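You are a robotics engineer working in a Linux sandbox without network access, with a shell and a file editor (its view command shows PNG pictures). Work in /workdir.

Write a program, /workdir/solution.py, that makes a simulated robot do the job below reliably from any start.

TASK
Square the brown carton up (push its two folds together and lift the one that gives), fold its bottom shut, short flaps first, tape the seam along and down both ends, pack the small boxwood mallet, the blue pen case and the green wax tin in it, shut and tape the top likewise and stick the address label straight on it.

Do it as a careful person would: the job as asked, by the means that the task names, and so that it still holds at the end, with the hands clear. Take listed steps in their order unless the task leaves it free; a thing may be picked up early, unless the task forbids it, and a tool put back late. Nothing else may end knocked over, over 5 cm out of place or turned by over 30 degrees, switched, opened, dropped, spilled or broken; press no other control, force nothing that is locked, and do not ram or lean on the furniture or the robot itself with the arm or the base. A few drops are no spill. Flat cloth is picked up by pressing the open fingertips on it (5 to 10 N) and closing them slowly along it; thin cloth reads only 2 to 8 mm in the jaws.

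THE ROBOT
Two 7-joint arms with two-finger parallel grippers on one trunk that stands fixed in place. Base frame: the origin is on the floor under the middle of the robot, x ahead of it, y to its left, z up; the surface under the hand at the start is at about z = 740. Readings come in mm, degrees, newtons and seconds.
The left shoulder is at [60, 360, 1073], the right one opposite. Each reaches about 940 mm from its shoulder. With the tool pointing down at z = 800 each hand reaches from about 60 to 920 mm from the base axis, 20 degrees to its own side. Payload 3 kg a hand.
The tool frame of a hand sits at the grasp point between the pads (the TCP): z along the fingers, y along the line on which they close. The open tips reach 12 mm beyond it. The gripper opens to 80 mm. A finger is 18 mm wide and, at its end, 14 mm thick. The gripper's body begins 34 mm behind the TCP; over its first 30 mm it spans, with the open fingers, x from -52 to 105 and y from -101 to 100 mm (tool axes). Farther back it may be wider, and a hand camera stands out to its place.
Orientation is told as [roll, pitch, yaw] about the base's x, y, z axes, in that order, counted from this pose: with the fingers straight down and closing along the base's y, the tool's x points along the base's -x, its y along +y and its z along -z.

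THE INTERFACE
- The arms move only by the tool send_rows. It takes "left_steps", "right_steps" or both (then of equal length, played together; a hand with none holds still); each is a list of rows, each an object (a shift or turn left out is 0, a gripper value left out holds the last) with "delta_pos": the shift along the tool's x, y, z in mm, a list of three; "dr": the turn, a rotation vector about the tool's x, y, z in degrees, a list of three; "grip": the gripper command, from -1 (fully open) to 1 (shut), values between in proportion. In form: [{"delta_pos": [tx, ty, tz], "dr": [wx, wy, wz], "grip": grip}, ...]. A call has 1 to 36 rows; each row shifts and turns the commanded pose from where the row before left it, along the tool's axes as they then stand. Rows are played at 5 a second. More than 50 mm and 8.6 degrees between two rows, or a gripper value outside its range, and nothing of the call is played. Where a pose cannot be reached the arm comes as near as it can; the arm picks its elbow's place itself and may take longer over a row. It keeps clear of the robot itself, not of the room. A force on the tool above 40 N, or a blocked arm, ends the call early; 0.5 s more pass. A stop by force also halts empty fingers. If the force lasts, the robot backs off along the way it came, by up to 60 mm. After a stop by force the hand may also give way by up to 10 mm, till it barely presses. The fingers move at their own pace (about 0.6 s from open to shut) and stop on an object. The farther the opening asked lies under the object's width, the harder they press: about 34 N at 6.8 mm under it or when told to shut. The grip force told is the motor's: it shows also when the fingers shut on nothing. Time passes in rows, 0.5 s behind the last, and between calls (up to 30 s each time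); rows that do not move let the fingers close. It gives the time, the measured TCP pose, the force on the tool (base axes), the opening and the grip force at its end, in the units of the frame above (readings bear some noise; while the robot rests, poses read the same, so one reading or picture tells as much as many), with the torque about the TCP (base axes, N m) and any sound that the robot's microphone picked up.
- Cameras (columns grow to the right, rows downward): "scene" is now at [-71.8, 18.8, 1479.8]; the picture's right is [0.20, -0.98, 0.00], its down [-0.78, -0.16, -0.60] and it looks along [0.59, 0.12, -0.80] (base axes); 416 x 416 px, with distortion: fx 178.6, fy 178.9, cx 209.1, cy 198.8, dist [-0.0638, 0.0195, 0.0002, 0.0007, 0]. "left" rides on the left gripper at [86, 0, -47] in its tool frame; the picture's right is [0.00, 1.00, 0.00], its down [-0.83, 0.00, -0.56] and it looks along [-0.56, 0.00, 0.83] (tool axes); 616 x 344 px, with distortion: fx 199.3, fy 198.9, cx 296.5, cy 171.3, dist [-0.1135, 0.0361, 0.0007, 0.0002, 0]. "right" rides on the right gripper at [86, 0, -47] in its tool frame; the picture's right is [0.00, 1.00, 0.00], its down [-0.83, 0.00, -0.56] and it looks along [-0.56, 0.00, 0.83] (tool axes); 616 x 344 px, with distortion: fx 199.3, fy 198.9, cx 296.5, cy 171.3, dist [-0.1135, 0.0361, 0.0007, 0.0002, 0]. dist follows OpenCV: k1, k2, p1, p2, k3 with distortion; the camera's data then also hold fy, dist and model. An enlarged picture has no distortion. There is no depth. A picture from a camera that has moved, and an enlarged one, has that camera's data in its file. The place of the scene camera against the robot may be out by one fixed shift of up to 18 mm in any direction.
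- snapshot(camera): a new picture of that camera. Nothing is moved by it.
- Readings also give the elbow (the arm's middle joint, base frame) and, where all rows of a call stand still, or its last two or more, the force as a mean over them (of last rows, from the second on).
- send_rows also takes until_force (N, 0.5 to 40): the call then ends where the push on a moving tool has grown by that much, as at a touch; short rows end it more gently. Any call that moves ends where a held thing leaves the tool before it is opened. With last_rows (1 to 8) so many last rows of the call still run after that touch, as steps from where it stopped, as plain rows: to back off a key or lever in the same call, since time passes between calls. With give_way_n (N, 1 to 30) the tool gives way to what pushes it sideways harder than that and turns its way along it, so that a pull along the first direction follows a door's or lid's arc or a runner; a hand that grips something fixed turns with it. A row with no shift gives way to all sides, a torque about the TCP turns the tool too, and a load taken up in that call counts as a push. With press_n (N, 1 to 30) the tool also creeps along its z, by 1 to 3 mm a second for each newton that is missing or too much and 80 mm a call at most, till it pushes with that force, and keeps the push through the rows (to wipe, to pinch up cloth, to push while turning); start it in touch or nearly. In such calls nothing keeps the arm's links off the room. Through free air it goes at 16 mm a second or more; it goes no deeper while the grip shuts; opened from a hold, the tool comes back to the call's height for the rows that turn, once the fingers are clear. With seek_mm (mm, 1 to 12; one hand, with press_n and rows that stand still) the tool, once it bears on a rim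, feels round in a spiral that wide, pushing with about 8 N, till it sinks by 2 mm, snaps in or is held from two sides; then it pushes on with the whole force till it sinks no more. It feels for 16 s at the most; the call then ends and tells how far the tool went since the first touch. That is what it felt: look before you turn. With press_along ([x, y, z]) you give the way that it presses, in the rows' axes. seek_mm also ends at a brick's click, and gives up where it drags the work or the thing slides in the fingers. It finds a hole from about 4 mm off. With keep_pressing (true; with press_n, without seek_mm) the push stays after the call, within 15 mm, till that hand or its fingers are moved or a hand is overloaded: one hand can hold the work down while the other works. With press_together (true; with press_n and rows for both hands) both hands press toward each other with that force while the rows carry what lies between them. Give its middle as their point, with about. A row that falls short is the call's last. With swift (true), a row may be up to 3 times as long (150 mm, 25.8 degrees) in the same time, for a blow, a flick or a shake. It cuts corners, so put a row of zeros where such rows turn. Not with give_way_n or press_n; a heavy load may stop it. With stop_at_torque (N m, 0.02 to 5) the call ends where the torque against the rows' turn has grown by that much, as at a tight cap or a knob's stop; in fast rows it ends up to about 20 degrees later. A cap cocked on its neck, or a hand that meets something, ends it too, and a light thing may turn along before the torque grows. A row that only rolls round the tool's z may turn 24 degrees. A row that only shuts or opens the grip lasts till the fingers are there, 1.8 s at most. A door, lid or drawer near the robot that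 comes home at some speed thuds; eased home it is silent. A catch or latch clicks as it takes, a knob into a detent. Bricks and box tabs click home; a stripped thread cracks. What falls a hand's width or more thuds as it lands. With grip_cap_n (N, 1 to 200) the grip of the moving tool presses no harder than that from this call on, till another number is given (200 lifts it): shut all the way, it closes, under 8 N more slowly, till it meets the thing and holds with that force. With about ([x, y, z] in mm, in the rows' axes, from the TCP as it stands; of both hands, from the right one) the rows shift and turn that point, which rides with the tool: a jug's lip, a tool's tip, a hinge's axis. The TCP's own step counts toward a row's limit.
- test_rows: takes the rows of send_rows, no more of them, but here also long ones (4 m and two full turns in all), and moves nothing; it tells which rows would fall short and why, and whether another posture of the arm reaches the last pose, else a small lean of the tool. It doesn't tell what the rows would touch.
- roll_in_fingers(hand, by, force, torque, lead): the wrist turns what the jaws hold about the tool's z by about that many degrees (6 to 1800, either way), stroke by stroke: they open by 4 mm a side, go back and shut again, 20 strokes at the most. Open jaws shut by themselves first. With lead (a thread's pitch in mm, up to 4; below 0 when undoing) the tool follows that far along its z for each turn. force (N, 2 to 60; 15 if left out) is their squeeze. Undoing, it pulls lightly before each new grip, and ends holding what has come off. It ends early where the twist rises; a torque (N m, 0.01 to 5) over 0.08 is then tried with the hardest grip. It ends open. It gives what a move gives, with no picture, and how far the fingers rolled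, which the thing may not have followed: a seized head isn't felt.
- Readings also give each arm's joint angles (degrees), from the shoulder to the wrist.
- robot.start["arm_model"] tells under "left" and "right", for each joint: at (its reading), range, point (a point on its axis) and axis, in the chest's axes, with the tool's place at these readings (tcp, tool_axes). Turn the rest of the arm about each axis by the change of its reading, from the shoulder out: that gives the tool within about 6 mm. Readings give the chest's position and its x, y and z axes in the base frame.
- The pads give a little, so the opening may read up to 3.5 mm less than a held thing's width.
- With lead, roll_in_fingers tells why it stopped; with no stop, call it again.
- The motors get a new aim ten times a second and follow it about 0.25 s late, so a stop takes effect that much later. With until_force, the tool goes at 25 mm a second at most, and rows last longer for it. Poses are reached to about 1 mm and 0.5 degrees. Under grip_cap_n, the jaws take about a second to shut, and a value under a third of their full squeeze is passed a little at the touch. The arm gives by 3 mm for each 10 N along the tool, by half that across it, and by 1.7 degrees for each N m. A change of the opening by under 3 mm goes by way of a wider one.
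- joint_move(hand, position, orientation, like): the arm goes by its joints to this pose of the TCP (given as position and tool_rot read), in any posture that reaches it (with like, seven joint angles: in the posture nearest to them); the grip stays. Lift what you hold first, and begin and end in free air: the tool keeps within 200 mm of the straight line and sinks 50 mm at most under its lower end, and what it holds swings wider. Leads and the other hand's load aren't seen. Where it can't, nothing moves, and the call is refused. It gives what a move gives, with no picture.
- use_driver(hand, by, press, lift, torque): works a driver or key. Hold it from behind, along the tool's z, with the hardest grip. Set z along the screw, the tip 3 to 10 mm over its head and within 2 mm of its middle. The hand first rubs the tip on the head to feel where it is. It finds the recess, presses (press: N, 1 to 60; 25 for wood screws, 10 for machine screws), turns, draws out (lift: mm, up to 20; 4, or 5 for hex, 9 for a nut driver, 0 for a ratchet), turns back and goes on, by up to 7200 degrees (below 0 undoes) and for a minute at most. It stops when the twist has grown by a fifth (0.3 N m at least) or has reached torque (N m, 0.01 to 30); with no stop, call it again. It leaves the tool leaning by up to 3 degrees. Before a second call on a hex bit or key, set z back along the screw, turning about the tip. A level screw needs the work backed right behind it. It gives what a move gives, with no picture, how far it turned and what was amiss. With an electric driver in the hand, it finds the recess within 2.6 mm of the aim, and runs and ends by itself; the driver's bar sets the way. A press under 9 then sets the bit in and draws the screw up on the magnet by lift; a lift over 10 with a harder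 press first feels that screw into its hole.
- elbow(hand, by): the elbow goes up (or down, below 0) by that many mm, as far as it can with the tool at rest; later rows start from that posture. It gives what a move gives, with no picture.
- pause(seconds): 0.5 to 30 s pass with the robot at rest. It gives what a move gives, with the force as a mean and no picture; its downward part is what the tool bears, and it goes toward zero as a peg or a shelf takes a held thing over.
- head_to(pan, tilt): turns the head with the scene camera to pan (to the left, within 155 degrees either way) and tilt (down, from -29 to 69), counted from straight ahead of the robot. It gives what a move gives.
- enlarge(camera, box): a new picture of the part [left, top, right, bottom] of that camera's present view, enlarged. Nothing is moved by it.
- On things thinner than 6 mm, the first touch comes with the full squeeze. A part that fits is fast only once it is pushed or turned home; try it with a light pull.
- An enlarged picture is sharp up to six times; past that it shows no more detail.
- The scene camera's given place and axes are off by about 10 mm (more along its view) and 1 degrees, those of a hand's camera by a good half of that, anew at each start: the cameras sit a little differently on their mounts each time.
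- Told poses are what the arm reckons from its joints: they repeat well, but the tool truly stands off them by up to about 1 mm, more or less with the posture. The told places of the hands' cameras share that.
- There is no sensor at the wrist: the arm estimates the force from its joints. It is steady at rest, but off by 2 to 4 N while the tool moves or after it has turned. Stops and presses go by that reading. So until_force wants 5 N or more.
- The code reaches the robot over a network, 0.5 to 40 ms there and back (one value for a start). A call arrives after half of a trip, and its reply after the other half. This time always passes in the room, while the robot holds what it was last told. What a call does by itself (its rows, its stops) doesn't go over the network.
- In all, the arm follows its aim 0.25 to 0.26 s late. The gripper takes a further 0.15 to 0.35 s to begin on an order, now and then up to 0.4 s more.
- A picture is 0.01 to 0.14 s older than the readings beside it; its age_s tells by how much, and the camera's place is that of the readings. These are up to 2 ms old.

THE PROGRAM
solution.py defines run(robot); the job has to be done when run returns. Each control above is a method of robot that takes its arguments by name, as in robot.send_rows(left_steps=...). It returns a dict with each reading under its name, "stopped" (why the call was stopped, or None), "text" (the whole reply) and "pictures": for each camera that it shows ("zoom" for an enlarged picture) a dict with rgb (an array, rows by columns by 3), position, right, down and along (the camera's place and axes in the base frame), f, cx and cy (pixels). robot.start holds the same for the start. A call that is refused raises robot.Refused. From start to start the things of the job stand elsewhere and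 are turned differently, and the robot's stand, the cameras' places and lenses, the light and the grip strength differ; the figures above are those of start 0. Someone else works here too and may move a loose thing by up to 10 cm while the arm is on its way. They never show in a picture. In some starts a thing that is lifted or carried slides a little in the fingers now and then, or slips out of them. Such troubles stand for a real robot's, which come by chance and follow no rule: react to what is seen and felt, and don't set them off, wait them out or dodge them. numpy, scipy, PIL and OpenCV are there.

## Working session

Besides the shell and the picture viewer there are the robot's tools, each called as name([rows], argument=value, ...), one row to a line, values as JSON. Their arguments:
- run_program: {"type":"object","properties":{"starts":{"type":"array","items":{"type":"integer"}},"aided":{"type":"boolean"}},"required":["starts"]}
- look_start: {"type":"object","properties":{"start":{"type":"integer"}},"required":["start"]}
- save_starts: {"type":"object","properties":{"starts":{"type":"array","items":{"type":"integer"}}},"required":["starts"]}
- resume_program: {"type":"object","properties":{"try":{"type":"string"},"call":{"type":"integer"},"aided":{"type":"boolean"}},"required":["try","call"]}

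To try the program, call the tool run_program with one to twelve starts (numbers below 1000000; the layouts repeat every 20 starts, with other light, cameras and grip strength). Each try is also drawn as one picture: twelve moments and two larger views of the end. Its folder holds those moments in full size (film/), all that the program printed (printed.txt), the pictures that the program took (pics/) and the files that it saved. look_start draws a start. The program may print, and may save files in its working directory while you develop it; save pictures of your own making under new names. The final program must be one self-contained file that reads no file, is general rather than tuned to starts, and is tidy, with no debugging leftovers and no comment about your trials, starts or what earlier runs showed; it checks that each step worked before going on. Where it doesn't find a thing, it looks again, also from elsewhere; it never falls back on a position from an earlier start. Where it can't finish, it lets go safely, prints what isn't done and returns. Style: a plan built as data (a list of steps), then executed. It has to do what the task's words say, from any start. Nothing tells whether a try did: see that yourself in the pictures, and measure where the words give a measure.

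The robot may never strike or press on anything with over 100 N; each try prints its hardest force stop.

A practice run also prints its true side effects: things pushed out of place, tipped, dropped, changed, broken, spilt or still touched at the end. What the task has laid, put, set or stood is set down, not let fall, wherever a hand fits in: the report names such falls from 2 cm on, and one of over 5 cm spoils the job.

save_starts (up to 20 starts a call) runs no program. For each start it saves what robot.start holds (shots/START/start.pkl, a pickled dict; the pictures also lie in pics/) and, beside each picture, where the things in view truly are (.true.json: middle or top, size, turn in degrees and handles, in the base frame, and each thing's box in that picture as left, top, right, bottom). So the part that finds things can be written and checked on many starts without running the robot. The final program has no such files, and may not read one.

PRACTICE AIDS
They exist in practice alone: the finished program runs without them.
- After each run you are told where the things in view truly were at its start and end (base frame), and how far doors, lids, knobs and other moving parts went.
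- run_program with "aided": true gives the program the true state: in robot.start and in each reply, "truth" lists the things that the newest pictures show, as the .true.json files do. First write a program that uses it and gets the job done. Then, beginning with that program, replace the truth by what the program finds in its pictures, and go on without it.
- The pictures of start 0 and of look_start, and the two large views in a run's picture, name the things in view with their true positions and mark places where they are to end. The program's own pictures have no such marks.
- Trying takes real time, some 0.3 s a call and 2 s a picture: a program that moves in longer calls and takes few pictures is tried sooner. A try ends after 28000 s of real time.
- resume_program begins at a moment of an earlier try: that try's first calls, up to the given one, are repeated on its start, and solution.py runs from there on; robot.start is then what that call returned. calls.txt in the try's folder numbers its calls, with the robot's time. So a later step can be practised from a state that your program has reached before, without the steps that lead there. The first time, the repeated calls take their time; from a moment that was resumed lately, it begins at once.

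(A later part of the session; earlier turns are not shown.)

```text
truly, at the end (base frame, mm): brown carton middle [476.0, 67.0, 792.0], turned 1.0 degrees; small boxwood mallet middle [259.0, 318.0, 765.0], turned -34.0 degrees; blue pen case middle [483.0, -9.0, 756.0], turned -89.0 degrees; green wax tin middle [418.0, -30.0, 759.0], turned 0.0 degrees; address label middle [563.0, 295.0, 815.0], turned -108.0 degrees; brown carton back top flap middle [479.0, -138.0, 872.0], turned to -48.5 degrees (shut 90.0, open 0.0); brown carton front top flap middle [475.0, 106.0, 863.0], turned to -63.1 degrees (shut 90.0, open 0.0); blue tape gun middle [460.0, -405.0, 769.0], turned 15.0 degrees; label feeder middle [587.0, 287.0, 777.0], turned -108.0 degrees; brown carton left top flap middle [370.0, -21.0, 880.0], turned to 19.3 degrees (shut 90.0, open 0.0); brown carton back wall middle [478.0, -106.0, 792.0], turned to 90.2 degrees (shut 90.0, open 0.0); brown carton right top flap middle [599.0, -18.0, 882.0], turned to -0.3 degrees (shut 90.0, open 0.0)
truly, parts that move: brown carton back top flap turns from 90 (shut) to 0 (open) degrees: 0 at the start, -50 to 7.8 on the way, -48.5 at the end; brown carton front top flap turns from 90 (shut) to 0 (open) degrees: 0 at the start, -131 to 6.4 on the way, -63.1 at the end; brown carton left top flap turns from 90 (shut) to 0 (open) degrees: 0 at the start, 0 to 42.9 on the way, 19.3 at the end; brown carton back wall turns from 90 (shut) to 0 (open) degrees: 178 at the start, 45 to 178 on the way, 90.2 at the end; brown carton left wall turns from 90 (shut) to 0 (open) degrees: 2 at the start, 2 to 135 on the way, 89.8 at the end; brown carton back bottom flap turns from 90 (shut) to 0 (open) degrees: 0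 at the start, -50.2 to 90.3 on the way, 90 at the end; brown carton front bottom flap turns from 90 (shut) to 0 (open) degrees: 0 at the start, -49.7 to 90.3 on the way, 90.1 at the end; brown carton left bottom flap turns from 90 (shut) to 0 (open) degrees: 0 at the start, 0 to 105.6 on the way, 89.8 at the end
Trouble in 'pack the mallet': stopped in row 6 (left hand): the force on the tool passed its limit at 40 N (the readings are from after the stop); the commanded pose is now the measured one
Trouble in 'pack the mallet': stopped in row 6 (left hand): the force on the tool passed its limit at 56 N (the readings are from after the stop); the commanded pose is now the measured one
Trouble in 'pack the mallet': stopped in row 14 (left hand): the force on the tool passed its limit at 40 N (the readings are from after the stop); the commanded pose is now the measured one
Trouble in 'pack the mallet': the left hand fell 77 mm short
Trouble in 'pack the mallet': the right hand fell 23 mm short
Trouble in 'pack the mallet': there is no room to take the mallet
Not done: pack the mallet; fold the short top flaps; fold the long top flaps; tape the top; stick the label on

start 15: the program ran to its end; ended at 664 s after 361 calls; force stops 2, the hardest at 40 N; side effects: order box back bottom is still touched; order box front bottom is still touched; picture: runs/078_start15/film.png
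truly, at the start (base frame, mm): brown carton middle [455.0, 51.0, 742.0], turned -98.0 degrees; small boxwood mallet middle [314.0, 295.0, 765.0], turned -3.0 degrees; brown carton inside top [411.0, 58.0, 828.0], turned -98.0 degrees; blue pen case middle [496.0, 273.0, 752.0], turned -108.0 degrees; green wax tin middle [397.0, 250.0, 752.0], turned -85.0 degrees; address label middle [590.0, 333.0, 815.0], turned -86.0 degrees; label feeder middle [616.0, 334.0, 777.0], turned -86.0 degrees; brown carton left top flap middle [549.0, 73.0, 749.0], turned to 0.0 degrees (shut 90.0, open 0.0); brown carton front top flap middle [548.0, 38.0, 742.0], turned to 0.0 degrees (shut 90.0, open 0.0); brown carton left wall middle [460.0, 86.0, 749.0], turned to 2.0 degrees (shut 90.0, open 0.0); brown carton back top flap middle [523.0, -130.0, 752.0], turned to 0.0 degrees (shut 90.0, open 0.0); brown carton back wall middle [430.0, -117.0, 752.0], turned to 178.0 degrees (shut 90.0, open 0.0); brown carton left bottom flap middle [371.0, 99.0, 749.0], turned to 0.0 degrees (shut 90.0, open 0.0); leaflet middle [736.0, -277.0, 873.0], turned -90.0 degrees; brown carton front bottom flap middle [362.0, 65.0, 742.0], turned to 0.0 degrees (shut 90.0, open 0.0)
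truly, at the end (base frame, mm): brown carton middle [497.0, 136.0, 877.0], turned 179.0 degrees; small boxwood mallet middle [331.0, 336.0, 765.0], turned 174.0 degrees; brown carton inside top [495.0, 49.0, 921.0], turned 179.0 degrees; blue pen case middle [466.0, 449.0, 752.0], turned -77.0 degrees; green wax tin middle [424.0, 342.0, 752.0], turned -82.0 degrees; address label middle [590.0, 333.0, 815.0], turned -86.0 degrees; brown carton right bottom flap middle [416.0, 50.0, 924.0], turned to 89.6 degrees (shut 90.0, open 0.0); brown carton right wall middle [373.0, 51.0, 876.0], turned to 89.9 degrees (shut 90.0, open 0.0); brown carton front bottom flap middle [496.0, 92.0, 929.0], turned to 88.0 degrees (shut 90.0, open 0.0); brown carton back bottom flap middle [494.0, 5.0, 929.0], turned to 88.0 degrees (shut 90.0, open 0.0); brown carton back wall middle [494.0, -38.0, 877.0], turned to 90.1 degrees (shut 90.0, open 0.0); brown carton left bottom flap middle [574.0, 47.0, 924.0], turned to 89.6 degrees (shut 90.0, open 0.0); brown carton right top flap middle [374.0, 51.0, 786.0], turned to -0.0 degrees (shut 90.0, open 0.0); blue tape gun middle [461.0, -439.0, 769.0], turned 15.0 degrees; brown carton back top flap middle [494.0, -36.0, 783.0], turned to 2.1 degrees (shut 90.0, open 0.0); brown carton front top flap middle [497.0, 136.0, 783.0], turned to 0.1 degrees (shut 90.0, open 0.0)
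truly, parts that move: brown carton left top flap turns from 90 (shut) to 0 (open) degrees: 0 at the start, 0 to 0 on the way, 0 at the end; brown carton front top flap turns from 90 (shut) to 0 (open) degrees: 0 at the start, 0 to 1.5 on the way, 0.1 at the end; brown carton left wall turns from 90 (shut) to 0 (open) degrees: 2 at the start, 2 to 135 on the way, 89.9 at the end; brown carton back top flap turns from 90 (shut) to 0 (open) degrees: 0 at the start, -0.6 to 2.6 on the way, 2.1 at the end; brown carton back wall turns from 90 (shut) to 0 (open) degrees: 178 at the start, 45 to 178 on the way, 90.1 at the end; brown carton left bottom flap turns from 90 (shut) to 0 (open) degrees: 0 at the start, 0 to 107.9 on the way, 89.6 at the end; brown carton front bottom flap turns from 90 (shut) to 0 (open) degrees: 0 at the start, -49.8 to 90.3 on the way, 88 at the end; brown carton back bottom flap turns from 90 (shut) to 0 (open) degrees: 0 at the start, -49.7 to 90.3 on the way, 88 at the end
Trouble in 'make room': stopped in row 7 (left hand): the held thing left the tool; the commanded pose is now the measured one
Trouble in 'square the carton up': stopped in row 11 (right hand): the force on the tool passed its limit at 40 N (the readings are from after the stop); the commanded pose is now the measured one
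Trouble in 'square the carton up': stopped in row 4 (left hand): the force on the tool passed its limit at 40 N (the readings are from after the stop); the commanded pose is now the measured one
Trouble in 'tape the bottom': the gun has slid in the fingers
Trouble in 'tape the bottom': the gun has slid in the fingers
Trouble in 'tape the bottom': the gun has slid in the fingers

start 17: the program ran to its end; ended at 955 s after 486 calls; force stops 0; side effects: none; picture: runs/078_start17/film.png
truly, at the start (base frame, mm): brown carton middle [373.0, -42.0, 742.0], turned -76.0 degrees; small boxwood mallet middle [275.0, 289.0, 765.0], turned -2.0 degrees; brown carton inside top [330.0, -53.0, 828.0], turned -76.0 degrees; blue pen case middle [525.0, 211.0, 752.0], turned -97.0 degrees; green wax tin middle [372.0, 253.0, 752.0], turned 128.0 degrees; address label middle [624.0, 163.0, 815.0], turned -113.0 degrees; brown carton back top flap middle [505.0, -185.0, 752.0], turned to 0.0 degrees (shut 90.0, open 0.0); brown carton back wall middle [414.0, -207.0, 752.0], turned to 178.0 degrees (shut 90.0, open 0.0); brown carton front top flap middle [464.0, -20.0, 742.0], turned to 0.0 degrees (shut 90.0, open 0.0); label feeder middle [647.0, 153.0, 777.0], turned -113.0 degrees; brown carton left top flap middle [452.0, 14.0, 749.0], turned to 0.0 degrees (shut 90.0, open 0.0); brown carton back bottom flap middle [323.0, -229.0, 752.0], turned to 0.0 degrees (shut 90.0, open 0.0); brown carton left wall middle [365.0, -8.0, 749.0], turned to 2.0 degrees (shut 90.0, open 0.0); leaflet middle [780.0, -256.0, 873.0], turned -94.0 degrees; blue tape gun middle [478.0, -395.0, 769.0], turned 19.0 degrees; brown carton front bottom flap middle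 [282.0, -64.0, 742.0], turned to 0.0 degrees (shut 90.0, open 0.0)
truly, at the end (base frame, mm): brown carton middle [505.0, 76.0, 792.0], turned 6.0 degrees; address label middle [511.0, 34.0, 845.0], turned -84.0 degrees; blue tape gun middle [477.0, -394.0, 769.0], turned 20.0 degrees; brown carton back top flap middle [519.0, -54.0, 843.0], turned to 89.9 degrees (shut 90.0, open 0.0); brown carton back wall middle [524.0, -97.0, 792.0], turned to 90.2 degrees (shut 90.0, open 0.0); brown carton front top flap middle [509.0, 33.0, 843.0], turned to 90.2 degrees (shut 90.0, open 0.0); brown carton left top flap middle [436.0, -19.0, 839.0], turned to 89.9 degrees (shut 90.0, open 0.0)
truly, parts that move: brown carton back top flap turns from 90 (shut) to 0 (open) degrees: 0 at the start, -50.5 to 90.3 on the way, 89.9 at the end; brown carton back wall turns from 90 (shut) to 0 (open) degrees: 178 at the start, 45 to 178 on the way, 90.2 at the end; brown carton front top flap turns from 90 (shut) to 0 (open) degrees: 0 at the start, -55.9 to 90.3 on the way, 90.2 at the end; brown carton left top flap turns from 90 (shut) to 0 (open) degrees: 0 at the start, 0 to 108.4 on the way, 89.9 at the end; brown carton back bottom flap turns from 90 (shut) to 0 (open) degrees: 0 at the start, -49.4 to 90.3 on the way, 90 at the end; brown carton left wall turns from 90 (shut) to 0 (open) degrees: 2 at the start, 2 to 135 on the way, 89.8 at the end; brown carton front bottom flap turns from 90 (shut) to 0 (open) degrees: 0 at the start, -49.7 to 90.3 on the way, 90 at the end; brown carton left bottom flap turns from 90 (shut) to 0 (open) degrees: 0 at the start, 0 to 108.7 on the way, 89.7 at the end

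start 19: the program ran to its end; ended at 1183 s after 599 calls; force stops 0; side effects: none; picture: runs/078_start19/film.png
truly, at the start (base frame, mm): brown carton middle [520.0, 6.0, 742.0], turned -72.0 degrees; small boxwood mallet middle [388.0, 268.0, 765.0], turned 6.0 degrees; brown carton inside top [478.0, -8.0, 828.0], turned -72.0 degrees; blue pen case middle [602.0, 282.0, 752.0], turned -88.0 degrees; green wax tin middle [509.0, 263.0, 752.0], turned 42.0 degrees; address label middle [696.0, 108.0, 815.0], turned -89.0 degrees; brown carton back top flap middle [663.0, -126.0, 752.0], turned to 0.0 degrees (shut 90.0, open 0.0); brown carton back wall middle [574.0, -155.0, 752.0], turned to 178.0 degrees (shut 90.0, open 0.0); leaflet middle [857.0, -205.0, 873.0], turned -93.0 degrees; brown carton front top flap middle [609.0, 36.0, 742.0], turned to 0.0 degrees (shut 90.0, open 0.0); brown carton back bottom flap middle [484.0, -184.0, 752.0], turned to 0.0 degrees (shut 90.0, open 0.0); brown carton left top flap middle [595.0, 68.0, 749.0], turned to 0.0 degrees (shut 90.0, open 0.0); label feeder middle [722.0, 108.0, 777.0], turned -89.0 degrees; brown carton left wall middle [509.0, 40.0, 749.0], turned to 2.0 degrees (shut 90.0, open 0.0); brown carton front bottom flap middle [431.0, -23.0, 742.0], turned to 0.0 degrees (shut 90.0, open 0.0); brown carton left bottom flap middle [424.0, 11.0, 749.0], turned to 0.0 degrees (shut 90.0, open 0.0)
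truly, at the end (base frame, mm): brown carton middle [554.0, 21.0, 792.0], turned -2.0 degrees; address label middle [549.0, -12.0, 845.0], turned -90.0 degrees; blue tape gun middle [554.0, -412.0, 769.0], turned 12.0 degrees; brown carton back top flap middle [549.0, -110.0, 843.0], turned to 89.9 degrees (shut 90.0, open 0.0); brown carton back wall middle [547.0, -153.0, 793.0], turned to 90.3 degrees (shut 90.0, open 0.0); brown carton left top flap middle [472.0, -62.0, 839.0], turned to 89.9 degrees (shut 90.0, open 0.0); brown carton left wall middle [429.0, -61.0, 792.0], turned to 89.7 degrees (shut 90.0, open 0.0); brown carton right top flap middle [629.0, -69.0, 839.0], turned to 89.9 degrees (shut 90.0, open 0.0); brown carton front top flap middle [552.0, -22.0, 843.0], turned to 90.2 degrees (shut 90.0, open 0.0)
truly, parts that move: brown carton back top flap turns from 90 (shut) to 0 (open) degrees: 0 at the start, -50.3 to 90.3 on the way, 89.9 at the end; brown carton back wall turns from 90 (shut) to 0 (open) degrees: 178 at the start, 45 to 178 on the way, 90.3 at the end; brown carton front top flap turns from 90 (shut) to 0 (open) degrees: 0 at the start, -55.1 to 90.3 on the way, 90.2 at the end; brown carton back bottom flap turns from 90 (shut) to 0 (open) degrees: 0 at the start, -49.6 to 90.3 on the way, 89.9 at the end; brown carton left top flap turns from 90 (shut) to 0 (open) degrees: 0 at the start, 0 to 107.3 on the way, 89.9 at the end; brown carton left wall turns from 90 (shut) to 0 (open) degrees: 2 at the start, 2 to 135 on the way, 89.7 at the end; brown carton front bottom flap turns from 90 (shut) to 0 (open) degrees: 0 at the start, -49.9 to 90.3 on the way, 90 at the end; brown carton left bottom flap turns from 90 (shut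) to 0 (open) degrees: 0 at the start, 0 to 106.1 on the way, 89.7 at the end
Trouble in 'tape the top': the tape does not run along the whole seam and down the end
Trouble in 'tape the top': the tape does not run along the whole seam and down the end

start 12: the program ran to its end; ended at 694 s after 376 calls; force stops 0; side effects: none; picture: runs/078_start12/film.png
truly, at the start (base frame, mm): small boxwood mallet middle [377.0, 236.0, 765.0], turned -4.0 degrees; brown carton inside top [569.0, 72.0, 828.0], turned -119.0 degrees; blue pen case middle [574.0, 365.0, 752.0], turned -95.0 degrees; green wax tin middle [484.0, 268.0, 752.0], turned -110.0 degrees; address label middle [683.0, 290.0, 815.0], turned -112.0 degrees; brown carton back wall middle [527.0, -98.0, 752.0], turned to 178.0 degrees (shut 90.0, open 0.0); label feeder middle [707.0, 280.0, 777.0], turned -112.0 degrees; brown carton left wall middle [625.0, 82.0, 749.0], turned to 2.0 degrees (shut 90.0, open 0.0); brown carton back bottom flap middle [445.0, -53.0, 752.0], turned to 0.0 degrees (shut 90.0, open 0.0); brown carton back top flap middle [610.0, -143.0, 752.0], turned to 0.0 degrees (shut 90.0, open 0.0); brown carton left bottom flap middle [546.0, 125.0, 749.0], turned to 0.0 degrees (shut 90.0, open 0.0); brown carton front bottom flap middle [526.0, 96.0, 742.0], turned to 0.0 degrees (shut 90.0, open 0.0); brown carton front top flap middle [691.0, 6.0, 742.0], turned to 0.0 degrees (shut 90.0, open 0.0); brown carton left top flap middle [704.0, 39.0, 749.0], turned to 0.0 degrees (shut 90.0, open 0.0)
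truly, at the end (base frame, mm): brown carton middle [547.0, 86.0, 876.0], turned 178.0 degrees; small boxwood mallet middle [383.0, 316.0, 765.0], turned -4.0 degrees; brown carton inside top [544.0, 0.0, 921.0], turned 178.0 degrees; blue pen case middle [553.0, 387.0, 752.0], turned -65.0 degrees; green wax tin middle [484.0, 268.0, 752.0], turned -110.0 degrees; address label middle [683.0, 290.0, 815.0], turned -112.0 degrees; brown carton back bottom flap middle [541.0, -54.0, 955.0], turned to 50.4 degrees (shut 90.0, open 0.0); brown carton front bottom flap middle [546.0, 53.0, 955.0], turned to 50.0 degrees (shut 90.0, open 0.0); blue tape gun middle [508.0, -364.0, 769.0], turned 6.0 degrees; brown carton back wall middle [540.0, -87.0, 876.0], turned to 90.1 degrees (shut 90.0, open 0.0); brown carton right bottom flap middle [465.0, 3.0, 925.0], turned to 87.4 degrees (shut 90.0, open 0.0); brown carton right wall middle [422.0, 4.0, 876.0], turned to 89.9 degrees (shut 90.0, open 0.0); brown carton back top flap middle [540.0, -86.0, 783.0], turned to 1.5 degrees (shut 90.0, open 0.0); brown carton left bottom flap middle [622.0, -3.0, 925.0], turned to 87.3 degrees (shut 90.0, open 0.0)
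truly, parts that move: brown carton back wall turns from 90 (shut) to 0 (open) degrees: 178 at the start, 45 to 178 on the way, 90.1 at the end; brown carton left wall turns from 90 (shut) to 0 (open) degrees: 2 at the start, 2 to 135 on the way, 89.9 at the end; brown carton back bottom flap turns from 90 (shut) to 0 (open) degrees: 0 at the start, -49.6 to 90.3 on the way, 50.4 at the end; brown carton back top flap turns from 90 (shut) to 0 (open) degrees: 0 at the start, -0.3 to 2.4 on the way, 1.5 at the end; brown carton left bottom flap turns from 90 (shut) to 0 (open) degrees: 0 at the start, 0 to 107.6 on the way, 87.3 at the end; brown carton front bottom flap turns from 90 (shut) to 0 (open) degrees: 0 at the start, -50.1 to 90.3 on the way, 50 at the end; brown carton front top flap turns from 90 (shut) to 0 (open) degrees: 0 at the start, 0 to 2.6 on the way, 1.4 at the end; brown carton left top flap turns from 90 (shut) to 0 (open) degrees: 0 at the start, 0 to 0 on the way, 0 at the end
Trouble in 'tape the bottom': the gun has slid in the fingers
Trouble in 'tape the bottom': the gun has slid in the fingers
Trouble in 'tape the bottom': the gun has slid in the fingers
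Trouble in 'tape the bottom': the gun has slid in the fingers
Trouble in 'tape the bottom': the gun has slid in the fingers
Trouble in 'tape the bottom': the gun has slid in the fingers
Not done: tape the bottom; turn the carton upright; spread the long top flaps; pack the pen case; pack the tin; pack the mallet; fold the short top flaps; fold the long top flaps; tape the top; stick the label on
```

```bash
cd /workdir && ls dev runs | head -80 && cat dev/sum && wc -l src/*.py
```

```text
dev:
bak_1
bak_2
bak_3
bak_4
bak_5
bak_6
bundle.py
dbg.py
dry
dry.py
dry_stubs.py
ed.py
fake.py
gunlib.py
gunlog.py
kin.py
last
layouts.py
lib0.py
links.py
mk
mkold
montage.py
moves
old_square.txt
oldjob.py
out
p1.py
plot.py
resume
sum
things.json
views.py
vis.py
why

runs:
002_start0
003_start0
004_start0
005_start0
006_start0
007_start0
008_start0
009_start0
010_start0
011_start0
012_start0
013_start0
014_start0
015_start0
016_start0
017_start0
018_start0
019_start0
020_start0
021_start0
022_start0
023_start0
024_start0
025_start0
026_start0
027_start0
028_start0
029_start0
030_start0
031_start0
032_start0
033_start0
034_start0
035_start0
036_start0
037_start0
038_start0
039_start0
040_start0
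041_start0
042_start0
043_start0
#!/usr/bin/env python3
"""dev/sum RUN [regex] : per start the lines matching regex (default: FAIL and the two before)"""
import sys,glob,re
for d in sorted(glob.glob(f'/workdir/runs/{sys.argv[1]}_start*'),key=lambda d:int(re.findall(r'start(\d+)',d)[0])):
    s=re.findall(r'start(\d+)',d)[0]
    if len(sys.argv)>3 and s not in sys.argv[3:]: continue
    L=[re.sub(r' [a-z][a-z]:-?0\b','',l.rstrip()) for l in open(d+'/log.txt')]
    if len(sys.argv)>2 and sys.argv[2]: out=[l for l in L if re.search(sys.argv[2],l)]
    else: out=[x for i,l in enumerate(L) if l.startswith('FAIL') for x in L[i-1:i+1]] or ['ok '+[l for l in L if l[0].isdigit()][-1].split()[2]]
    for l in out: print(s+':',l.strip()[:230])
  327 src/a_core.py
   66 src/b1_room.py
  324 src/b2_see.py
  330 src/c1_skills.py
  122 src/c2_square.py
  132 src/d_pack.py
   66 src/e_label.py
  155 src/f_room.py
  403 src/g_job.py
 1925 total
```

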